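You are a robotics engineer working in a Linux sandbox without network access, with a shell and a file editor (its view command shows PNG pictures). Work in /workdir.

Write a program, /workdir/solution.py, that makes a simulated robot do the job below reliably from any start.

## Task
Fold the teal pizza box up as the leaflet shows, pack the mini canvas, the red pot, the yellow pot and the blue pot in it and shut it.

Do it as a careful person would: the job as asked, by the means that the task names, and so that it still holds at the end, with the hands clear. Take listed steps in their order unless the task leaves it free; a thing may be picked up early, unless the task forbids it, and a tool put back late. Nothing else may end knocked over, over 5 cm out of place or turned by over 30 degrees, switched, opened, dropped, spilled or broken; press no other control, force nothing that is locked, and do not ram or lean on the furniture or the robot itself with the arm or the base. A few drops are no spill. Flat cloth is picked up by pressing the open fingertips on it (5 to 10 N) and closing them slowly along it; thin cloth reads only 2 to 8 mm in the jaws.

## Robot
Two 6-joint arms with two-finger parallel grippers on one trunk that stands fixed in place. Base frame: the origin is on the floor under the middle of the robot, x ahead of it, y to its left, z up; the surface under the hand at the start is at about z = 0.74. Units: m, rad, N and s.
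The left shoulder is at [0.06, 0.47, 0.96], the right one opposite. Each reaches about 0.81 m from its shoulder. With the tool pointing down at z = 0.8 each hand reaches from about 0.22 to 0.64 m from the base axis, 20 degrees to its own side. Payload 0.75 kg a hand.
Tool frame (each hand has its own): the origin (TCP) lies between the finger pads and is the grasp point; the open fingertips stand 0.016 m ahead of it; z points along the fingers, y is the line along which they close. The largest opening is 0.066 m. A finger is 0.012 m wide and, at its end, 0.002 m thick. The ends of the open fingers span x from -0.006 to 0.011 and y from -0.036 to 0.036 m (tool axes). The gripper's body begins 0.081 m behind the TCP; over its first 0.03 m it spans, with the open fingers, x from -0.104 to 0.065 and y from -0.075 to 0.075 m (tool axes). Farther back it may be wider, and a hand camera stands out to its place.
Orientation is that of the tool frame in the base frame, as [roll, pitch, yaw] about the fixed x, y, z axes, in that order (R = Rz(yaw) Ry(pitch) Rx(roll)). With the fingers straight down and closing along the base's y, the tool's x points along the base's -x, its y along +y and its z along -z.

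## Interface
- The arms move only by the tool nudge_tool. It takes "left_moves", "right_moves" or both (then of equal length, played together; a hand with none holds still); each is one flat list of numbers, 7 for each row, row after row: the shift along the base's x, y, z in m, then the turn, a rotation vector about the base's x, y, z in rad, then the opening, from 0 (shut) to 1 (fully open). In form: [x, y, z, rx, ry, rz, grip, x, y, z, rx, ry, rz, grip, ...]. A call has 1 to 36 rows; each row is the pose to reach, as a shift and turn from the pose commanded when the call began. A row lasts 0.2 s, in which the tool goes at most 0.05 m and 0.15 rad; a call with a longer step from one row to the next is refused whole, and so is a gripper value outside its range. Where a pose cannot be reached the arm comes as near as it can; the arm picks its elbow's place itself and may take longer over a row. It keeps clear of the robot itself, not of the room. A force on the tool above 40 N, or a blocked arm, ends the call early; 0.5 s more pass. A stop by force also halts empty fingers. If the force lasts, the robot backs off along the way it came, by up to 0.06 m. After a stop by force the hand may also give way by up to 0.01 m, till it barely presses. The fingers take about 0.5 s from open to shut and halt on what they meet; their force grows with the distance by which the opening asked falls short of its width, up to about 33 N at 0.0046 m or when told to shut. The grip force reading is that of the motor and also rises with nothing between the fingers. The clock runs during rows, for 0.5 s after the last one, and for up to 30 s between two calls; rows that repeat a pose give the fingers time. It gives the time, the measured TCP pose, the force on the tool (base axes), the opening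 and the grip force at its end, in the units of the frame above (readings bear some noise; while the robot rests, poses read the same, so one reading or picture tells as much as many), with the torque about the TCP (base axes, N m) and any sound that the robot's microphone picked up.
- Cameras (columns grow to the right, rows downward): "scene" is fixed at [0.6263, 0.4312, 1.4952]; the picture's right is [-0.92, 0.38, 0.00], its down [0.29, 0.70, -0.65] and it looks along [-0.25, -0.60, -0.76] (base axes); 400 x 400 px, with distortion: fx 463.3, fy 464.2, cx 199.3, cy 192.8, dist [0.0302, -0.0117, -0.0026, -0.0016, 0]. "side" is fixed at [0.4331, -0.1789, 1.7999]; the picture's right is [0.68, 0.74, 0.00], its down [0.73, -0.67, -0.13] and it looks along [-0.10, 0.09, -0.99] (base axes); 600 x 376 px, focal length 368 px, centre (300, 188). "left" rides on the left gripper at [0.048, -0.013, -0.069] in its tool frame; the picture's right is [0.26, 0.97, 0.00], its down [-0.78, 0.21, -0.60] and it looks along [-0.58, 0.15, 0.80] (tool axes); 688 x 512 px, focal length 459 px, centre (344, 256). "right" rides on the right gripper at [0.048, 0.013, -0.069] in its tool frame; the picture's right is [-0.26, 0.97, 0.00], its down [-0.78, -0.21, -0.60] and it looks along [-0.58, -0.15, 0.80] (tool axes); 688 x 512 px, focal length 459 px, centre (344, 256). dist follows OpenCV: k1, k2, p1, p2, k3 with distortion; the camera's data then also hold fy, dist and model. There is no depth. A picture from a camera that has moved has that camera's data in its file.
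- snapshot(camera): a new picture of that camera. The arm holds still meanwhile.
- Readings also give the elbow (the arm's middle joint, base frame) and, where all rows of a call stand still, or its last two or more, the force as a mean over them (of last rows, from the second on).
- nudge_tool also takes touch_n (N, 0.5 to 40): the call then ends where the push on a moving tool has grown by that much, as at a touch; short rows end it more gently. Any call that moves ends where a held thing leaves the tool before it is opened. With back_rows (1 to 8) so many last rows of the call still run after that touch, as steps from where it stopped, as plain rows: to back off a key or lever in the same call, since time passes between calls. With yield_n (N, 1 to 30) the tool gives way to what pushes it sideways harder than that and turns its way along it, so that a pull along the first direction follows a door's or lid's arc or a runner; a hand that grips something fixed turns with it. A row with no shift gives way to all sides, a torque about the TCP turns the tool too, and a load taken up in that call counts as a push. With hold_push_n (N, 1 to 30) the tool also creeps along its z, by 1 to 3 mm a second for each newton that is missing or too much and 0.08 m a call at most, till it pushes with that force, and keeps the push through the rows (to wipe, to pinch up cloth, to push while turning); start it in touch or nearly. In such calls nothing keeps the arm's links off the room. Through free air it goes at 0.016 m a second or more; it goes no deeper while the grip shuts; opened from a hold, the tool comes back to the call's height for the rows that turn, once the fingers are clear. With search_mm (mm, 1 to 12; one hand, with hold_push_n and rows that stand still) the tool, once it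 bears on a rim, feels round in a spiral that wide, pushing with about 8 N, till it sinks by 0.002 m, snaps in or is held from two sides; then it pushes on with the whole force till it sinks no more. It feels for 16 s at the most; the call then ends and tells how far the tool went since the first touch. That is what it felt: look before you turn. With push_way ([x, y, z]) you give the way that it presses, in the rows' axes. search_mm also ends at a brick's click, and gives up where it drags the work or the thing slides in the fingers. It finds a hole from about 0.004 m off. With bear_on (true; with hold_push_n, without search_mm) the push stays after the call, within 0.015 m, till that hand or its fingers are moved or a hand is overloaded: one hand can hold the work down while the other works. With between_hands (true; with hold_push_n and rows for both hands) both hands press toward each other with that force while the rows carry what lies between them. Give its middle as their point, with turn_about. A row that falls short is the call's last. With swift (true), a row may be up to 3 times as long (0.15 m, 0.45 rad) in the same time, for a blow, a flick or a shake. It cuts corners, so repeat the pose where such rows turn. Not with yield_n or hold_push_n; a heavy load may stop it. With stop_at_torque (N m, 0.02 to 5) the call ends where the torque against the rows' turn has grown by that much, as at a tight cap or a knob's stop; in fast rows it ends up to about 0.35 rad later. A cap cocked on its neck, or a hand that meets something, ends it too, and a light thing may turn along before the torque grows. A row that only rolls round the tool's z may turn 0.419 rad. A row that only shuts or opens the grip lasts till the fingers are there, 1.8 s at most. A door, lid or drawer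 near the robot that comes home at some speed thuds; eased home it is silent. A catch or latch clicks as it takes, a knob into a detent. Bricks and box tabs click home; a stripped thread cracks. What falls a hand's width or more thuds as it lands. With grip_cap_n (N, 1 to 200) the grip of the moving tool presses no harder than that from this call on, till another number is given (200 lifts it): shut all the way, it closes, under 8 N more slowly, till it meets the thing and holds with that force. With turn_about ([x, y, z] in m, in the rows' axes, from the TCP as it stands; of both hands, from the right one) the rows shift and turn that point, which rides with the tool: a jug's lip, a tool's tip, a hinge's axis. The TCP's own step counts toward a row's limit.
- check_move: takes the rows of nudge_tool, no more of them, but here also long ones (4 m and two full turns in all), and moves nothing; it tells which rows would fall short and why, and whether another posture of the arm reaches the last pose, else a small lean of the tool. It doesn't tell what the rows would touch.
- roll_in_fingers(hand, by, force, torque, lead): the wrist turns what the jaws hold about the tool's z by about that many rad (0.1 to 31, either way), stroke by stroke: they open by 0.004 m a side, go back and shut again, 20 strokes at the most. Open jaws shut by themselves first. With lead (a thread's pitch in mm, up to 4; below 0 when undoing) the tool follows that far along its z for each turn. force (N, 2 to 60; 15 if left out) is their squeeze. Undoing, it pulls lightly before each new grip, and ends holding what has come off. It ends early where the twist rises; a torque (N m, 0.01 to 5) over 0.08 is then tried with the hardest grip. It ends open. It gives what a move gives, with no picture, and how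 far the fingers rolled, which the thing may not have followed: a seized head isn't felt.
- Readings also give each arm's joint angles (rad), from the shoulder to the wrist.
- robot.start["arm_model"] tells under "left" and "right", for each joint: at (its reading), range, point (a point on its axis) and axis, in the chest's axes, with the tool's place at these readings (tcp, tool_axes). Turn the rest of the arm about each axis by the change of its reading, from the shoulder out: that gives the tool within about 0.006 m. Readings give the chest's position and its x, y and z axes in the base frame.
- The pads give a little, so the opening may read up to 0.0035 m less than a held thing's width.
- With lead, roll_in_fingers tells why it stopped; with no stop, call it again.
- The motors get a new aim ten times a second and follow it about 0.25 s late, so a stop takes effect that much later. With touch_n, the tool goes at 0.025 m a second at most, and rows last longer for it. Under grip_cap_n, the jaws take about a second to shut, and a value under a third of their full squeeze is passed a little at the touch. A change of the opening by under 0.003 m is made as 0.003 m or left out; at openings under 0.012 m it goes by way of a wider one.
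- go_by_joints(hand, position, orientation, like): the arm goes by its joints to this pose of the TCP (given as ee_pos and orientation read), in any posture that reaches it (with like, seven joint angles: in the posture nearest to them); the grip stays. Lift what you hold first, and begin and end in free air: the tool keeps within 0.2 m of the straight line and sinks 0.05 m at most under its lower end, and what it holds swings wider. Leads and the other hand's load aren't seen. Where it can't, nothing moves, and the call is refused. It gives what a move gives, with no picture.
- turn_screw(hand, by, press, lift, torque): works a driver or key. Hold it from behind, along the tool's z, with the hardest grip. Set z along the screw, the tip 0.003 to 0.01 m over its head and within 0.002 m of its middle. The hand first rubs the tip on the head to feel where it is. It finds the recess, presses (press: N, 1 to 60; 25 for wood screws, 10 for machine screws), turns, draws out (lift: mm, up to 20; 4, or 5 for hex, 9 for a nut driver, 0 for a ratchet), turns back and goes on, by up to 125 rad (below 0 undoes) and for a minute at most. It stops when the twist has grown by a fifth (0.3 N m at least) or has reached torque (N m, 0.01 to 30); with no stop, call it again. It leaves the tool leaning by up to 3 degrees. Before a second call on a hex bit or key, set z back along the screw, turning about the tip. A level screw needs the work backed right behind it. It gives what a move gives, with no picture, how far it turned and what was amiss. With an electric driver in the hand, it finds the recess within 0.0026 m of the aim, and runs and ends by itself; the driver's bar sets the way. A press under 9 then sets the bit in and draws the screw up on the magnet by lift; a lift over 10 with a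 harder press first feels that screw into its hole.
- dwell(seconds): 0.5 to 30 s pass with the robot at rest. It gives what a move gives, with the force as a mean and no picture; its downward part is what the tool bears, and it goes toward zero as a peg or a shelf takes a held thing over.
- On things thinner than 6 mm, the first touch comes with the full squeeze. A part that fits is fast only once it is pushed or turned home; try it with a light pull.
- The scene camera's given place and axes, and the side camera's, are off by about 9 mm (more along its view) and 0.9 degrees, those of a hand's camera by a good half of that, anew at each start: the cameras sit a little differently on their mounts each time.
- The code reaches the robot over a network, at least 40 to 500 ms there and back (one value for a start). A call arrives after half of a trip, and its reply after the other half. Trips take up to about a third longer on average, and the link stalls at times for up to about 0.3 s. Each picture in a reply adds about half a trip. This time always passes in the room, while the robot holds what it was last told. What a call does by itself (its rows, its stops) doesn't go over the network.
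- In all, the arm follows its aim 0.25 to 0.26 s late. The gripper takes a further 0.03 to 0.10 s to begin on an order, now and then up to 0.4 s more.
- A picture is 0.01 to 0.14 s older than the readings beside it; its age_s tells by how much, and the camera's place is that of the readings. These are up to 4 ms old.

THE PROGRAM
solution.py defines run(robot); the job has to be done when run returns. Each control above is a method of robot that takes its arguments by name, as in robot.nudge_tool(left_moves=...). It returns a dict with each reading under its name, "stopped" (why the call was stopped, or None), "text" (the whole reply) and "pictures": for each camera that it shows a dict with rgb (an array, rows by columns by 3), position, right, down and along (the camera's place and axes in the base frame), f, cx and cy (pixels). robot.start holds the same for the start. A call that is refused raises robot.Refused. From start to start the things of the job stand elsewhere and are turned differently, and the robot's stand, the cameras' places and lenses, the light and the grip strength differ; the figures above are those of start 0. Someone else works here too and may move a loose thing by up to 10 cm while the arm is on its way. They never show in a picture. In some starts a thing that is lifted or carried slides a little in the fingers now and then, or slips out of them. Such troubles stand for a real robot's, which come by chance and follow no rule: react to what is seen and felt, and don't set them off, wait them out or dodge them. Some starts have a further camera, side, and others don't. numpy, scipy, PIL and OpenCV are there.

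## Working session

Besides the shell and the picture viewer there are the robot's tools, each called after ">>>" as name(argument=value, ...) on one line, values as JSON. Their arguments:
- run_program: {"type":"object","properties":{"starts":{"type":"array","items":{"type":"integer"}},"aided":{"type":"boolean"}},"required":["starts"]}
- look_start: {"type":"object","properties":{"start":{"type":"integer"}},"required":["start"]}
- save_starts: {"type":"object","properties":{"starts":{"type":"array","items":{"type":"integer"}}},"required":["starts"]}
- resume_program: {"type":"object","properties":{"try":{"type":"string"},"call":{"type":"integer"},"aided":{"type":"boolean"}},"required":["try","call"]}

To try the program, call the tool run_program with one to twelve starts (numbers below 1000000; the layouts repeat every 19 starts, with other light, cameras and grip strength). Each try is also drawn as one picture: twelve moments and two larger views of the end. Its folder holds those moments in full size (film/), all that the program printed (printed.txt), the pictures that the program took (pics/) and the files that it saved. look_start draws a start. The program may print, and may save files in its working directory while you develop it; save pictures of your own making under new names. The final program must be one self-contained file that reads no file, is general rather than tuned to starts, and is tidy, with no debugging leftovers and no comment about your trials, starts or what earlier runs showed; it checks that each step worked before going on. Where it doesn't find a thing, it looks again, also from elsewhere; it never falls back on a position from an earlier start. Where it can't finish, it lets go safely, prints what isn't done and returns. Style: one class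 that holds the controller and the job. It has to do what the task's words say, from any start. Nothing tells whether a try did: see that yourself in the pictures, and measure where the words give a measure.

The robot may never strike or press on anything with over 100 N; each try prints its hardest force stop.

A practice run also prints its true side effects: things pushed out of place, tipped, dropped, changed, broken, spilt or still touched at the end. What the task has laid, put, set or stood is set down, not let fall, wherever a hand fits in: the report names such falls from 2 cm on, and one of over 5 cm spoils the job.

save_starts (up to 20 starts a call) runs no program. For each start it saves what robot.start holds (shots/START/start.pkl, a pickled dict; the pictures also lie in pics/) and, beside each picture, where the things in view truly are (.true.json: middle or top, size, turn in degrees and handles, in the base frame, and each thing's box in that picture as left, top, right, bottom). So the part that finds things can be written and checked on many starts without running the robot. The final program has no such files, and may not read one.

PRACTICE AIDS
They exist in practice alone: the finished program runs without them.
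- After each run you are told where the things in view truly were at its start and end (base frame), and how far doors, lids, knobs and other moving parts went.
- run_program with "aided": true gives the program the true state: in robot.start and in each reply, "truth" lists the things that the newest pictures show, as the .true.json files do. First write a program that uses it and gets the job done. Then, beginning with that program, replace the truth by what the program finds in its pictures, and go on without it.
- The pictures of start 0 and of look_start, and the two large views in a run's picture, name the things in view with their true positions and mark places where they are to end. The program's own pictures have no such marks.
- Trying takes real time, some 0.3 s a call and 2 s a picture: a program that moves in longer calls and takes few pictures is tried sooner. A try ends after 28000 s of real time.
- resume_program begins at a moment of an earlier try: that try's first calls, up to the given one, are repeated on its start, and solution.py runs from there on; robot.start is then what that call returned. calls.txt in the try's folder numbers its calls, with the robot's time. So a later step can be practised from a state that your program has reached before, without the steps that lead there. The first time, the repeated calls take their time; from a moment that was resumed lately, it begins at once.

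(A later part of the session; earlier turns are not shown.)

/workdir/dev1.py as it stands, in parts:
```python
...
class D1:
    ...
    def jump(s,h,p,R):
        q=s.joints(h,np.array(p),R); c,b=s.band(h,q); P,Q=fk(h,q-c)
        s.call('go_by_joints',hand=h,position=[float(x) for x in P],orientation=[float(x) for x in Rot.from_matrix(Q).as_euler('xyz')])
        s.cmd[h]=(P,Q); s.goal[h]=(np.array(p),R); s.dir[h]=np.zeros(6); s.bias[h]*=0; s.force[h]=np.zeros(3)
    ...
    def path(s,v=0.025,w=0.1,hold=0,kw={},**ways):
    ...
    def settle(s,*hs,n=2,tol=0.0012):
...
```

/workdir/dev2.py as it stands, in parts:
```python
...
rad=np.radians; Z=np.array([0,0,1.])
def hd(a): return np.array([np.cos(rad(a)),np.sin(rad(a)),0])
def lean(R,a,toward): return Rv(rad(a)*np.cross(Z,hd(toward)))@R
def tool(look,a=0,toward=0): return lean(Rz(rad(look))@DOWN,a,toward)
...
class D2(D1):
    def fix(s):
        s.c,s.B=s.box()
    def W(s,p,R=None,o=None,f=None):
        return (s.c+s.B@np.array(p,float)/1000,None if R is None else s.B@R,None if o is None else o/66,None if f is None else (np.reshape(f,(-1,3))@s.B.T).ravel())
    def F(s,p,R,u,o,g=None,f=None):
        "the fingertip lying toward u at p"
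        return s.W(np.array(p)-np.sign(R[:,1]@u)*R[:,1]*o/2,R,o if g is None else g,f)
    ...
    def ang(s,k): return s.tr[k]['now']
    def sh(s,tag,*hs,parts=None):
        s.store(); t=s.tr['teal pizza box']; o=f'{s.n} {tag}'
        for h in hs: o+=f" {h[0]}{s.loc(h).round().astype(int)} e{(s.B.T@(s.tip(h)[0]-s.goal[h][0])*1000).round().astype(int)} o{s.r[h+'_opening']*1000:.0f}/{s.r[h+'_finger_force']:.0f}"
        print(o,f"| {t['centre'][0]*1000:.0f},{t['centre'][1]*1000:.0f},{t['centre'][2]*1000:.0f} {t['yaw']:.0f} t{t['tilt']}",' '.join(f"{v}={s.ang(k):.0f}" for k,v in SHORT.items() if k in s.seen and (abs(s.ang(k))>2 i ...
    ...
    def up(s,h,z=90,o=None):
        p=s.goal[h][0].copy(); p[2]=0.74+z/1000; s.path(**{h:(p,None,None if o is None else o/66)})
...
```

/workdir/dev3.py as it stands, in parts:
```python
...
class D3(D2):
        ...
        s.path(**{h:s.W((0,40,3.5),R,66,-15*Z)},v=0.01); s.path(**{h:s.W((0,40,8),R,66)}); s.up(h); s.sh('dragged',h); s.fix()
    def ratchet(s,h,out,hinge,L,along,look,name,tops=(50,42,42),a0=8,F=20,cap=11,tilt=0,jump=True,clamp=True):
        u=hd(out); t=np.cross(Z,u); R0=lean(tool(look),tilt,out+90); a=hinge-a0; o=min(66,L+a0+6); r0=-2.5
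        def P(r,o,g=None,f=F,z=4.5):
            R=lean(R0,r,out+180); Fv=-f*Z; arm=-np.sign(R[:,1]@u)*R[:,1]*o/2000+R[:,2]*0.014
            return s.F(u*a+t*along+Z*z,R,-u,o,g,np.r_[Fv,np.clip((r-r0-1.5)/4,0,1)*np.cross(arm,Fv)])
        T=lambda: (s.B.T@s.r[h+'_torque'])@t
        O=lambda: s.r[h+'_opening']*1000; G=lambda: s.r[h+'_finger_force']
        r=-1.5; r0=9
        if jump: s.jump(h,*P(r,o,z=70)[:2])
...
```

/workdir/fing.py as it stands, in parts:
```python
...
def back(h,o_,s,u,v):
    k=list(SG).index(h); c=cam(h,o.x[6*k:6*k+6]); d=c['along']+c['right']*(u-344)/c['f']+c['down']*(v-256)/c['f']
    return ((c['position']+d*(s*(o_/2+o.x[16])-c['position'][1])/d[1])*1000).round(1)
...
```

View /workdir/v/a.png

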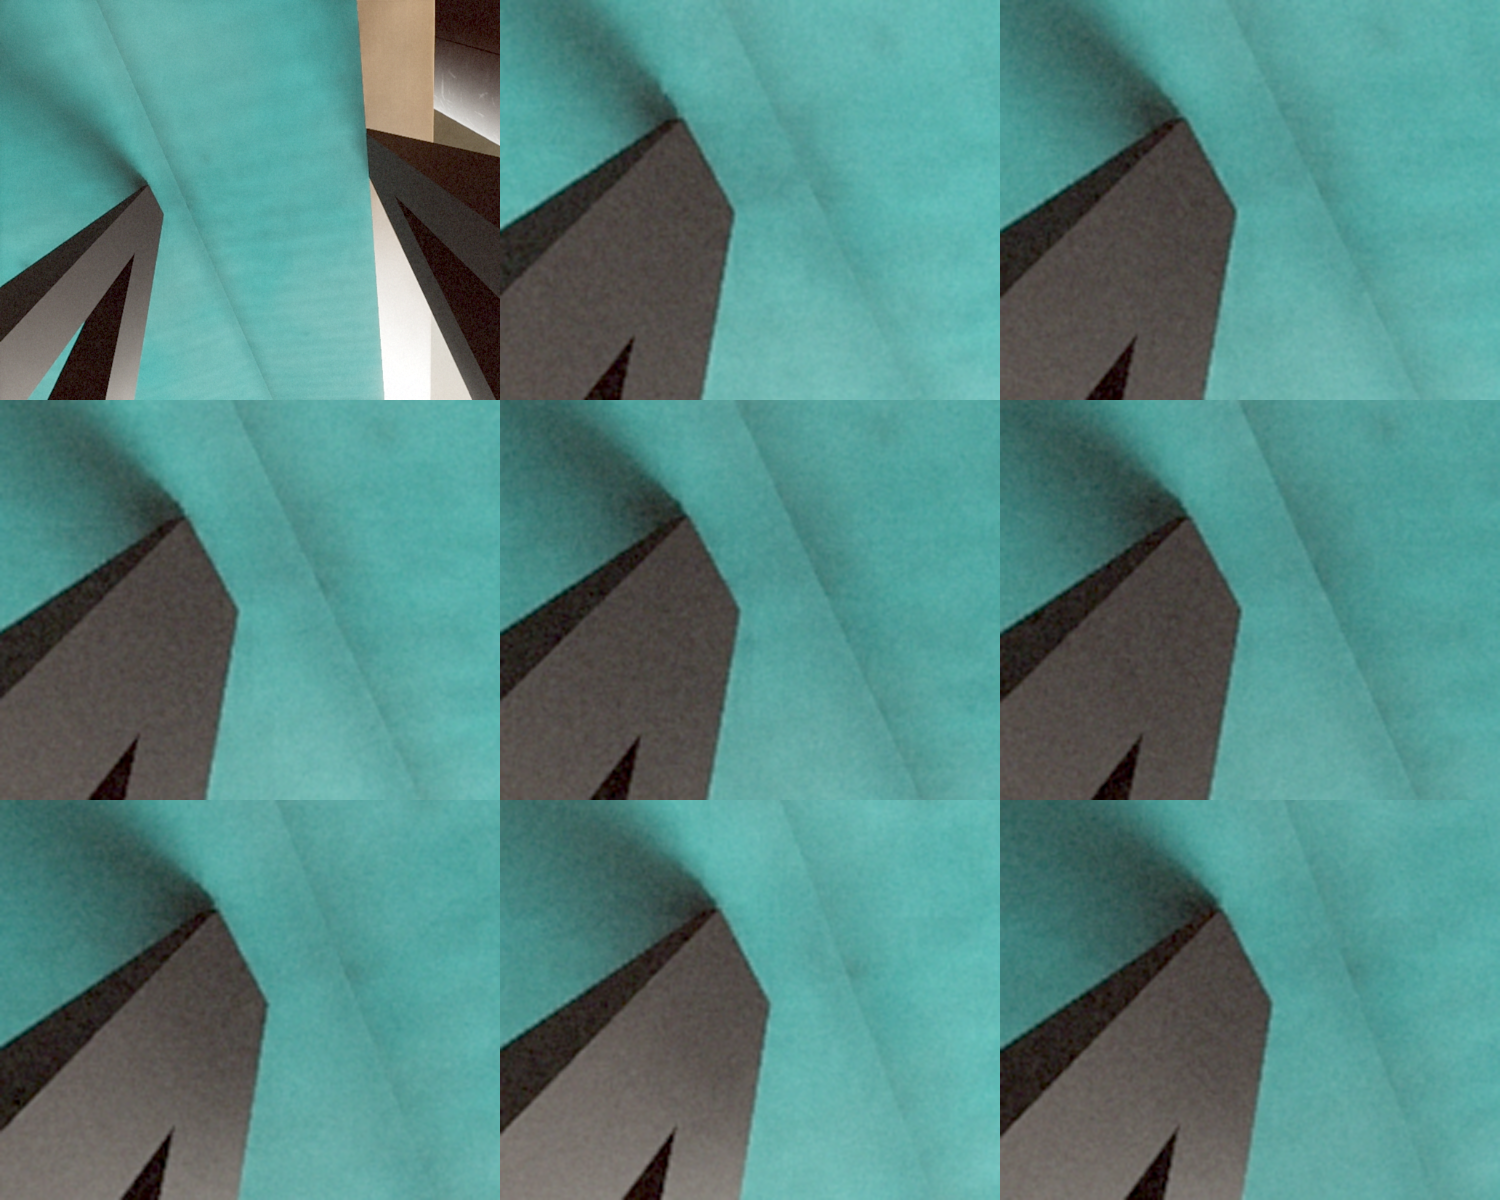

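```bash
cd /workdir
cat > solution.py <<'E'
import sys; sys.path.insert(0,'/workdir')
from dev3 import *
def run(robot):
    s=D3(robot,(32,52)); h='right'; s.fix(); name='left side'
    out,hinge,L,along,look=180,86.5,51.3,-50,-90; F=20
    u=hd(out); t=np.cross(Z,u); R0=tool(look); a=hinge-3
    def P(r,o,g=None,f=F,z=4.5,yaw=0):
        R=Rz(rad(yaw))@lean(R0,r,out+180); Fv=-f*Z; arm=-np.sign(R[:,1]@u)*R[:,1]*o/2000+R[:,2]*0.014
        return s.F(u*a+t*along+Z*z,R,-u,o,g,np.r_[Fv,np.cross(arm,Fv)])
    O=lambda: s.r[h+'_opening']*1000
    s.path(right=[P(1,60,f=0,z=40),P(1,60,f=0,z=10)]); s.settle(h); s.path(right=[P(1,60,f=2),P(1,60)],v=.006); s.sh('press',h)
    s.path(right=P(1,50,42),kw=dict(grip_cap_n=16),hold=3); s.sh('grip',h)
    for k in range(12):
        w=O()
        if w<10: break
        s.path(right=[P(1,w-1,max(w-9,0),yaw=5),P(1,w-3,max(w-12,0),yaw=-5),P(1,w-4,max(w-12,0))]); s.sh('wig',h); print(s.r[h+'_torque'])
    w=O()
    for r in (15,30,42): s.path(right=P(r,w,0,f=8)); s.sh(f'r{r}',h)
    s.path(right=[P(r,w,0,f=5) for r in (30,15,0,-10)]); s.path(right=P(-10,40,f=0,z=10)); s.up(h); s.sh('done',h)
E
```

```text
(no output)
```

>>> resume_program(try="032_start17", call=52, aided=true)

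```text
start 17: the program ran to its end; ended at 125 s after 19 calls; force stops 1, the hardest at 44 N; side effects: none; picture: runs/034_start17/film.png
truly, at the start (base frame, m): teal pizza box middle [0.408, -0.032, 0.741], turned 177.0 degrees; mini canvas middle [0.551, 0.341, 0.749], turned -136.0 degrees; teal pizza box inside top [0.408, -0.034, 0.743], turned 177.0 degrees; red pot middle [0.433, 0.311, 0.75], turned -96.0 degrees; yellow pot middle [0.379, 0.222, 0.75], turned -60.0 degrees; blue pot middle [0.285, 0.218, 0.75], turned -122.0 degrees; teal pizza box right side middle [0.296, -0.026, 0.741], turned to 0.0 degrees (shut 90.0, open 0.0); teal pizza box right back ear middle [0.289, -0.142, 0.741], turned to 0.0 degrees (shut 90.0, open 0.0); teal pizza box right front ear middle [0.303, 0.091, 0.741], turned to -0.0 degrees (shut 90.0, open 0.0); teal pizza box back wall middle [0.401, -0.15, 0.741], turned to -0.0 degrees (shut 90.0, open 0.0); teal pizza box front wall middle [0.415, 0.085, 0.741], turned to -0.0 degrees (shut 90.0, open 0.0); teal pizza box wall top middle [0.416, 0.113, 0.741], turned to -0.0 degrees (shut 90.0, open 0.0); teal pizza box inner wall middle [0.418, 0.142, 0.741], turned to 0.0 degrees (shut 90.0, open 0.0); teal pizza box right lid wing middle [0.292, -0.259, 0.741], turned to 0.0 degrees (shut 90.0, open 0.0); teal pizza box left side middle [0.52, -0.039, 0.741], turned to 0.0 degrees (shut 90.0, open 0.0); teal pizza box lid middle [0.394, -0.261, 0.741], turned to 0.0 degrees (shut 90.0, open 0.0)
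truly, at the end (base frame, m): teal pizza box middle [0.384, -0.064, 0.741], turned 172.0 degrees; mini canvas middle [0.551, 0.341, 0.749], turned -136.0 degrees; teal pizza box inside top [0.384, -0.066, 0.743], turned 172.0 degrees; red pot middle [0.433, 0.311, 0.75], turned -96.0 degrees; yellow pot middle [0.379, 0.222, 0.75], turned -60.0 degrees; blue pot middle [0.285, 0.218, 0.75], turned -122.0 degrees; teal pizza box left side middle [0.481, -0.078, 0.764], turned to 63.5 degrees (shut 90.0, open 0.0); teal pizza box left back ear middle [0.465, -0.194, 0.764], turned to 0.1 degrees (shut 90.0, open 0.0); teal pizza box back wall middle [0.368, -0.18, 0.742], turned to 0.0 degrees (shut 90.0, open 0.0); teal pizza box left front ear middle [0.498, 0.038, 0.764], turned to 0.2 degrees (shut 90.0, open 0.0); teal pizza box left lid wing middle [0.452, -0.309, 0.742], turned to 0.0 degrees (shut 90.0, open 0.0); teal pizza box front wall middle [0.401, 0.052, 0.742], turned to 0.4 degrees (shut 90.0, open 0.0); teal pizza box lid middle [0.352, -0.291, 0.742], turned to -0.0 degrees (shut 90.0, open 0.0); teal pizza box wall top middle [0.405, 0.08, 0.742], turned to -0.1 degrees (shut 90.0, open 0.0); teal pizza box right side middle [0.274, -0.049, 0.746], turned to 11.0 degrees (shut 90.0, open 0.0); teal pizza box right back ear middle [0.257, -0.164, 0.747], turned to 0.4 degrees (shut 90.0, open 0.0)
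truly, parts that move: teal pizza box right side turns from 90 (shut) to 0 (open) degrees: 0 at the start, 0 to 51.8 on the way, 11 at the end; teal pizza box right back ear turns from 90 (shut) to 0 (open) degrees: 0 at the start, 0 to 0.5 on the way, 0.4 at the end; teal pizza box right front ear turns from 90 (shut) to 0 (open) degrees: -0 at the start, -0 to 0.1 on the way, 0.1 at the end; teal pizza box back wall turns from 90 (shut) to 0 (open) degrees: -0 at the start, -0 to 0.2 on the way, 0 at the end; teal pizza box front wall turns from 90 (shut) to 0 (open) degrees: -0 at the start, -0 to 0.7 on the way, 0.4 at the end; teal pizza box wall top turns from 90 (shut) to 0 (open) degrees: -0 at the start, -0.1 to -0 on the way, -0.1 at the end; teal pizza box inner wall turns from 90 (shut) to 0 (open) degrees: 0 at the start, 0 to 0 on the way, 0 at the end; teal pizza box right lid wing turns from 90 (shut) to 0 (open) degrees: 0 at the start, 0 to 0.1 on the way, 0.1 at the end
54 press r[-114   50    4] e[ 0  0 -1] o59/0 | 386,-65,741 173 t0 Rs=11 Ls=26
55 grip r[-110   51    4] e[-2  0 -1] o44/10 | 386,-64,741 173 t0 Rs=11 Ls=26
56 wig r[-110   50    5] e[-4  3  1] o40/14 | 384,-65,741 172 t0 Rs=11 Ls=28
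[0.21, 0.34, -0.57]
57 wig r[-111   51    5] e[-5  3  0] o40/14 | 383,-65,741 172 t0 Rs=11 Ls=28
[0.22, 0.36, -0.6]
58 wig r[-111   50    5] e[-5  3  0] o39/15 | 382,-66,741 172 t0 Rs=11 Ls=29
[0.17, 0.4, -0.57]
59 wig r[-111   49    6] e[-5  3  1] o39/14 | 383,-65,741 171 t0 Rs=11 Ls=30
[0.18, 0.43, -0.6]
60 wig r[-109   51    5] e[-5  4  1] o38/15 | 383,-65,741 172 t0 Rs=11 Ls=32
[0.18, 0.39, -0.54]
61 wig r[-108   51    6] e[-3  3  1] o35/14 | 382,-65,741 172 t0 Rs=11 Ls=38
[0.24, 0.54, -0.42]
62 wig r[-106   51    6] e[-2  3  2] o32/15 | 382,-65,741 172 t0 Rs=11 Ls=45
[0.23, 0.42, -0.44]
63 wig r[-103   50    7] e[0 2 2] o26/12 | 382,-65,741 172 t0 Rs=11 Ls=54
[0.14, 0.42, -0.3]
64 wig r[-94  51   3] e[ 5  3 -2] o14/5 | 383,-65,741 172 t0 Rs=11 Ls=71
[-0.09, 0.5, -0.34]
65 wig r[-88  50   3] e[ 4  2 -1] o3/8 | 383,-65,741 172 t0 Rs=11 Ls=84
[0.16, 0.07, -0.27]
66 r15 r[-87  50   4] e[ 2  2 -1] o3/15 | 383,-65,741 172 t0 Rs=11 Ls=98
67 r30 r[-86  51   4] e[ 2  2 -1] o3/14 | 384,-65,741 172 t0 Rs=11 Ls=112
68 r42 r[-85  49   4] e[ 3  2 -1] o3/16 | 385,-64,741 171 t0 Rs=11 Ls=123
71 done r[-108   52   88] e[-2  3 -2] o40/0 | 384,-64,741 172 t0 Rs=11 Ls=64
```

```bash
cd /workdir
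python3 - <<'E'
s=open('dev3.py').read()
a=s.index("    def ratchet"); 
s=s[:a]+'''    def ratchet(s,h,out,hinge,L,along,look,name,high=48,last=46,a0=6,F=20,tilt=0,jump=True,cycles=2,clamp=True,keep=False):
        u=hd(out); t=np.cross(Z,u); R0=lean(tool(look),tilt,out+90); a=hinge-a0; o=min(66,L+a0+7); r0=9; yaw=0
        def P(r,o,g=None,f=F,z=4.5,y=0):
            R=Rz(rad(yaw+y))@lean(R0,r,out+180); Fv=-f*Z; arm=-np.sign(R[:,1]@u)*R[:,1]*o/2000+R[:,2]*0.014
            return s.F(u*a+t*along+Z*z,R,-u,o,g,np.r_[Fv,np.clip((r-r0-1.5)/4,0,1)*np.cross(arm,Fv)])
        T=lambda: (s.B.T@s.r[h+'_torque'])@t
        O=lambda: s.r[h+'_opening']*1000; G=lambda: s.r[h+'_finger_force']
        say=lambda x: print(f"{x}:{s.ang(name):.0f}/o{O():.0f}/g{G():.0f}/z{s.r[h+'_torque'][2]:.1f}",end=' ')
        arc=lambda r1,r2,*a,**k: [P(x,*a,**k) for x in np.linspace(r1,r2,int(abs(r2-r1)/5)+2)[1:]]
        r=-1.5
        if jump: s.jump(h,*P(r,o,z=70)[:2])
        s.path(**{h:P(r,o,f=0,z=12)}); s.settle(h)
        s.path(**{h:[P(r,o,f=2,z=5),P(r,o)]},v=0.006); s.sh('press',h)
        while T()<0 and r<4: r+=1.5; s.path(**{h:P(r,o)})
        while T()>-0.15 and r>-9: r-=0.7; s.path(**{h:P(r,o)})
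        r0=r+0.4; w=L+a0; g=w-8; print(f'r0 {r0:.1f}',end=' ')
        s.path(**{h:[P(r0,o),P(r0,w,g)]},kw=dict(grip_cap_n=11),hold=3); say('grip')
        s.path(**{h:[P(r0+8,w,g),P(r0+3,w,g),P(r0+3,w+5),P(r0,w+5)]},hold=1); say('first'); th=2; done=0
        for k in range(8):
            top=17 if k==0 else high
            w=min(O(),a0+L*np.cos(rad(th))); g=w-9
            s.path(**{h:P(r0,w,g)},hold=3,kw=dict(grip_cap_n=11 if k==0 else 15)); say('\\ngrip'); r=r0; z0=s.r[h+'_torque'][2]
            for r1 in np.linspace(r0,top,3 if k==0 else 6)[1:]:
                w=O()
                if w-9<g-3.2: g=w-9
                s.path(**{h:arc(r,r1,w,g)},w=0.08); r=r1; say(f'r{r:.0f}')
                if G()<3: break
                yaw+=np.clip(s.r[h+'_torque'][2],-.5,.5)*4
            ok=G()>3; w=O(); peak=th+r-r0-(0 if ok else 8); rest=max(th,0.57*(peak-12)); rb=min(r,r0+rest-th+3); th=rest
            s.path(**{h:arc(r,rb,w,g)+[P(rb,x,f=12) for x in np.linspace(w,min(66,w+9),3)[1:]]+arc(rb,r0,min(66,w+9))}); say(f'back(y{yaw:.0f} th{th:.0f})'); yaw=0
            done+=ok and k>0
            if done>=cycles: break
        w=O()
        if clamp:
            r0=-5; w=min(O(),a0+L*np.cos(rad(th))); s.path(**{h:P(1,w,w-9)},hold=2,kw=dict(grip_cap_n=16)); say('\\ngrip')
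            for k in range(12):
                w=O()
                if w<8: break
                s.path(**{h:[P(1,w-1,max(w-9,0),y=10),P(1,w-3,max(w-12,0),y=-10),P(1,w-4,max(w-12,0))]},w=.14); say('wig')
            a=hinge-1.4; w=3
            s.path(**{h:arc(1,last,w,0,f=6)}); say('top'); s.path(**{h:arc(last,0,w,0,f=4)})
            if keep: return
            w=40
        s.path(**{h:P(0,w,f=0,z=9)}); s.up(h); s.sh('\\ndone',h)
    def ear(s,h,sx,sy,look,name,top=145,r=36,z=30,tilt=0):
        c=np.array([86.5*sx,88.3*sy,0]); sg=sx*sy
        def P(a,o,z=z,dx=0,g=None):
            Q=Rz(rad(a*sg)); return s.W(c+Q@np.array([dx*sx,r*sy,z]),Q@tool(look),o)
        s.jump(h,*P(0,50,100,12)[:2]); s.path(**{h:[P(0,50,70,12),P(0,50,z,12)]}); s.settle(h,n=1)
        s.path(**{h:[P(0,25,z,6),P(0,0)]},hold=3,kw=dict(grip_cap_n=12)); s.sh('ear',h)
        s.path(**{h:[P(a,0) for a in np.linspace(0,top,15)[1:]]},w=.14); s.sh('ear',h)
        rest=0.57*(top-10)
        s.path(**{h:[P(a,0) for a in np.linspace(top,rest,8)[1:]]},w=.14); s.path(**{h:P(rest,30)},hold=1); s.up(h,100); s.sh('ear',h)
'''
open('dev3.py','w').write(s)
E
cat > reach.py <<'E'
from dev3 import *
def chk(h,c,yaw,p,R):
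    B=Rz(rad(yaw)); q=ik(h,np.r_[c,.74]+B@(np.array(p)/1000-R[:,2]*.014),B@R)
    if q is None: return 'X'
    m=np.minimum(q-LO,HI-q); m[2]=q[2]-.2; i=m.argmin(); return f'{m[i]:.2f}j{i}'
for c in ((.39,-.07),(.39,-.03),(.39,0.0),(.41,-.03)):
    print(c)
    for h,sy in (('left',-1),('right',1)):
        for sx in (1,-1):
            for look in (90,-90):
                print('  ear',h,sx,sy,look,[chk(h,c,180,np.array([86.5*sx,88.3*sy,30])+Rz(rad(a*sx*sy))@[0,36*sy,0],Rz(rad(a*sx*sy))@tool(look)) for a in (0,50,100,150)])
    for x in (-70,0,70):
        print('  front',x,[chk('left',c,180,np.array([x,-145,4])+30*np.array([0,-np.cos(rad(r)),np.sin(rad(r))]),lean(tool(0),r,90)) for r in (0,20,30,40,50)],
          'curl',[chk('left',c,180,(x,-85,30),lean(tool(0),r,90)) for r in (-55,-20,0,10)])
E
python3 reach.py
```

```text
(0.39, -0.07)
  ear left 1 -1 90 ['0.54j1', '0.46j1', '0.37j1', '-0.06j5']
  ear left 1 -1 -90 ['0.44j5', '0.46j1', '0.37j1', '0.32j1']
  ear left -1 -1 90 ['0.12j1', '0.18j1', '0.06j1', 'X']
  ear left -1 -1 -90 ['0.12j1', '0.05j5', '0.06j1', 'X']
  ear right 1 1 90 ['0.64j5', '0.75j1', '0.69j1', '0.67j1']
  ear right 1 1 -90 ['0.82j1', '0.75j1', '0.59j5', '0.04j5']
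  ear right -1 1 90 ['0.49j1', '-0.03j5', '0.50j1', '0.40j1']
  ear right -1 1 -90 ['0.49j1', '0.53j1', '0.50j1', '0.40j1']
  front -70 ['0.30j1', '0.03j1', 'X', 'X', 'X'] curl ['0.32j1', '0.28j1', 'X', 'X']
  front 0 ['0.46j1', '0.27j1', '0.11j1', 'X', 'X'] curl ['0.45j1', '0.45j1', '0.27j1', '0.09j1']
  front 70 ['0.57j1', '0.40j1', '0.27j1', '0.12j1', '-0.13j1'] curl ['0.54j1', '0.57j1', '0.41j1', '0.28j1']
(0.39, -0.03)
  ear left 1 -1 90 ['0.63j1', '0.56j1', '0.48j1', '-0.08j5']
  ear left 1 -1 -90 ['0.49j5', '0.56j1', '0.48j1', '0.44j1']
  ear left -1 -1 90 ['0.27j1', '0.32j1', '0.25j1', '0.06j1']
  ear left -1 -1 -90 ['0.27j1', '-0.00j5', '0.25j1', '0.06j1']
  ear right 1 1 90 ['0.57j5', '0.68j1', '0.61j1', '0.59j1']
  ear right 1 1 -90 ['0.75j1', '0.68j1', '0.61j1', '-0.01j5']
  ear right -1 1 90 ['0.42j1', '-0.08j5', '0.41j1', '0.31j1']
  ear right -1 1 -90 ['0.42j1', '0.46j1', '0.41j1', '0.31j1']
  front -70 ['0.39j1', '0.20j1', '0.03j1', 'X', 'X'] curl ['0.38j1', '0.38j1', '0.20j1', '-0.04j1']
  front 0 ['0.53j1', '0.38j1', '0.26j1', '0.11j1', '-0.12j1'] curl ['0.49j1', '0.45j5', '0.39j1', '0.27j1']
  front 70 ['0.64j1', '0.49j1', '0.39j1', '0.26j1', '0.11j1'] curl ['0.58j1', '0.52j5', '0.52j1', '0.41j1']
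(0.39, 0.0)
  ear left 1 -1 90 ['0.69j1', '0.62j1', '0.55j1', '-0.05j5']
  ear left 1 -1 -90 ['0.53j5', '0.62j1', '0.55j1', '0.52j1']
  ear left -1 -1 90 ['0.35j1', '0.39j1', '0.34j1', '0.21j1']
  ear left -1 -1 -90 ['0.35j1', '-0.04j5', '0.34j1', '0.21j1']
  ear right 1 1 90 ['0.53j5', '0.62j1', '0.55j1', '0.52j1']
  ear right 1 1 -90 ['0.69j1', '0.62j1', '0.55j1', '-0.05j5']
  ear right -1 1 90 ['0.35j1', '-0.04j5', '0.34j1', '0.21j1']
  ear right -1 1 -90 ['0.35j1', '0.39j1', '0.34j1', '0.21j1']
  front -70 ['0.44j1', '0.29j1', '0.16j1', '-0.02j1', 'X'] curl ['0.41j1', '0.34j5', '0.30j1', '0.16j1']
  front 0 ['0.58j1', '0.44j1', '0.34j1', '0.21j1', '0.06j1'] curl ['0.52j1', '0.36j5', '0.46j1', '0.36j1']
  front 70 ['0.69j1', '0.56j1', '0.46j1', '0.34j1', '0.21j1'] curl ['0.61j1', '0.42j5', '0.59j1', '0.49j1']
(0.41, -0.03)
  ear left 1 -1 90 ['0.60j1', '0.53j1', '0.44j1', '-0.04j5']
  ear left 1 -1 -90 ['0.52j5', '0.53j1', '0.44j1', '0.41j1']
  ear left -1 -1 90 ['0.20j1', '0.26j1', '0.18j1', 'X']
  ear left -1 -1 -90 ['0.20j1', '-0.03j5', '0.18j1', 'X']
  ear right 1 1 90 ['0.61j5', '0.65j1', '0.58j1', '0.56j1']
  ear right 1 1 -90 ['0.72j1', '0.65j1', '0.58j1', '0.02j5']
  ear right -1 1 90 ['0.36j1', '-0.07j5', '0.36j1', '0.24j1']
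  ear right -1 1 -90 ['0.36j1', '0.41j1', '0.36j1', '0.24j1']
  front -70 ['0.34j1', '0.13j1', '-0.15j1', 'X', 'X'] curl ['0.33j1', '0.33j1', '0.11j1', 'X']
  front 0 ['0.50j1', '0.33j1', '0.21j1', '0.04j1', 'X'] curl ['0.46j1', '0.44j5', '0.34j1', '0.21j1']
  front 70 ['0.62j1', '0.46j1', '0.35j1', '0.22j1', '0.07j1'] curl ['0.56j1', '0.49j5', '0.48j1', '0.38j1']
```

```bash
cd /workdir; ls; cat solution.py
```

```text
__pycache__
cal17.py
dev0.py
dev1.py
dev2.py
dev3.py
err.py
fing.py
flatfit.py
fric.py
mos.py
pics
reach.py
runs
shots
solution.py
start0
sv.py
top.py
ut.py
v
import sys; sys.path.insert(0,'/workdir')
from dev3 import *
def run(robot):
    s=D3(robot,(32,52)); h='right'; s.fix(); name='left side'
    out,hinge,L,along,look=180,86.5,51.3,-50,-90; F=20
    u=hd(out); t=np.cross(Z,u); R0=tool(look); a=hinge-3
    def P(r,o,g=None,f=F,z=4.5,yaw=0):
        R=Rz(rad(yaw))@lean(R0,r,out+180); Fv=-f*Z; arm=-np.sign(R[:,1]@u)*R[:,1]*o/2000+R[:,2]*0.014
        return s.F(u*a+t*along+Z*z,R,-u,o,g,np.r_[Fv,np.cross(arm,Fv)])
    O=lambda: s.r[h+'_opening']*1000
    s.path(right=[P(1,60,f=0,z=40),P(1,60,f=0,z=10)]); s.settle(h); s.path(right=[P(1,60,f=2),P(1,60)],v=.006); s.sh('press',h)
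    s.path(right=P(1,50,42),kw=dict(grip_cap_n=16),hold=3); s.sh('grip',h)
    for k in range(12):
        w=O()
        if w<10: break
        s.path(right=[P(1,w-1,max(w-9,0),yaw=5),P(1,w-3,max(w-12,0),yaw=-5),P(1,w-4,max(w-12,0))]); s.sh('wig',h); print(s.r[h+'_torque'])
    w=O()
    for r in (15,30,42): s.path(right=P(r,w,0,f=8)); s.sh(f'r{r}',h)
    s.path(right=[P(r,w,0,f=5) for r in (30,15,0,-10)]); s.path(right=P(-10,40,f=0,z=10)); s.up(h); s.sh('done',h)
```

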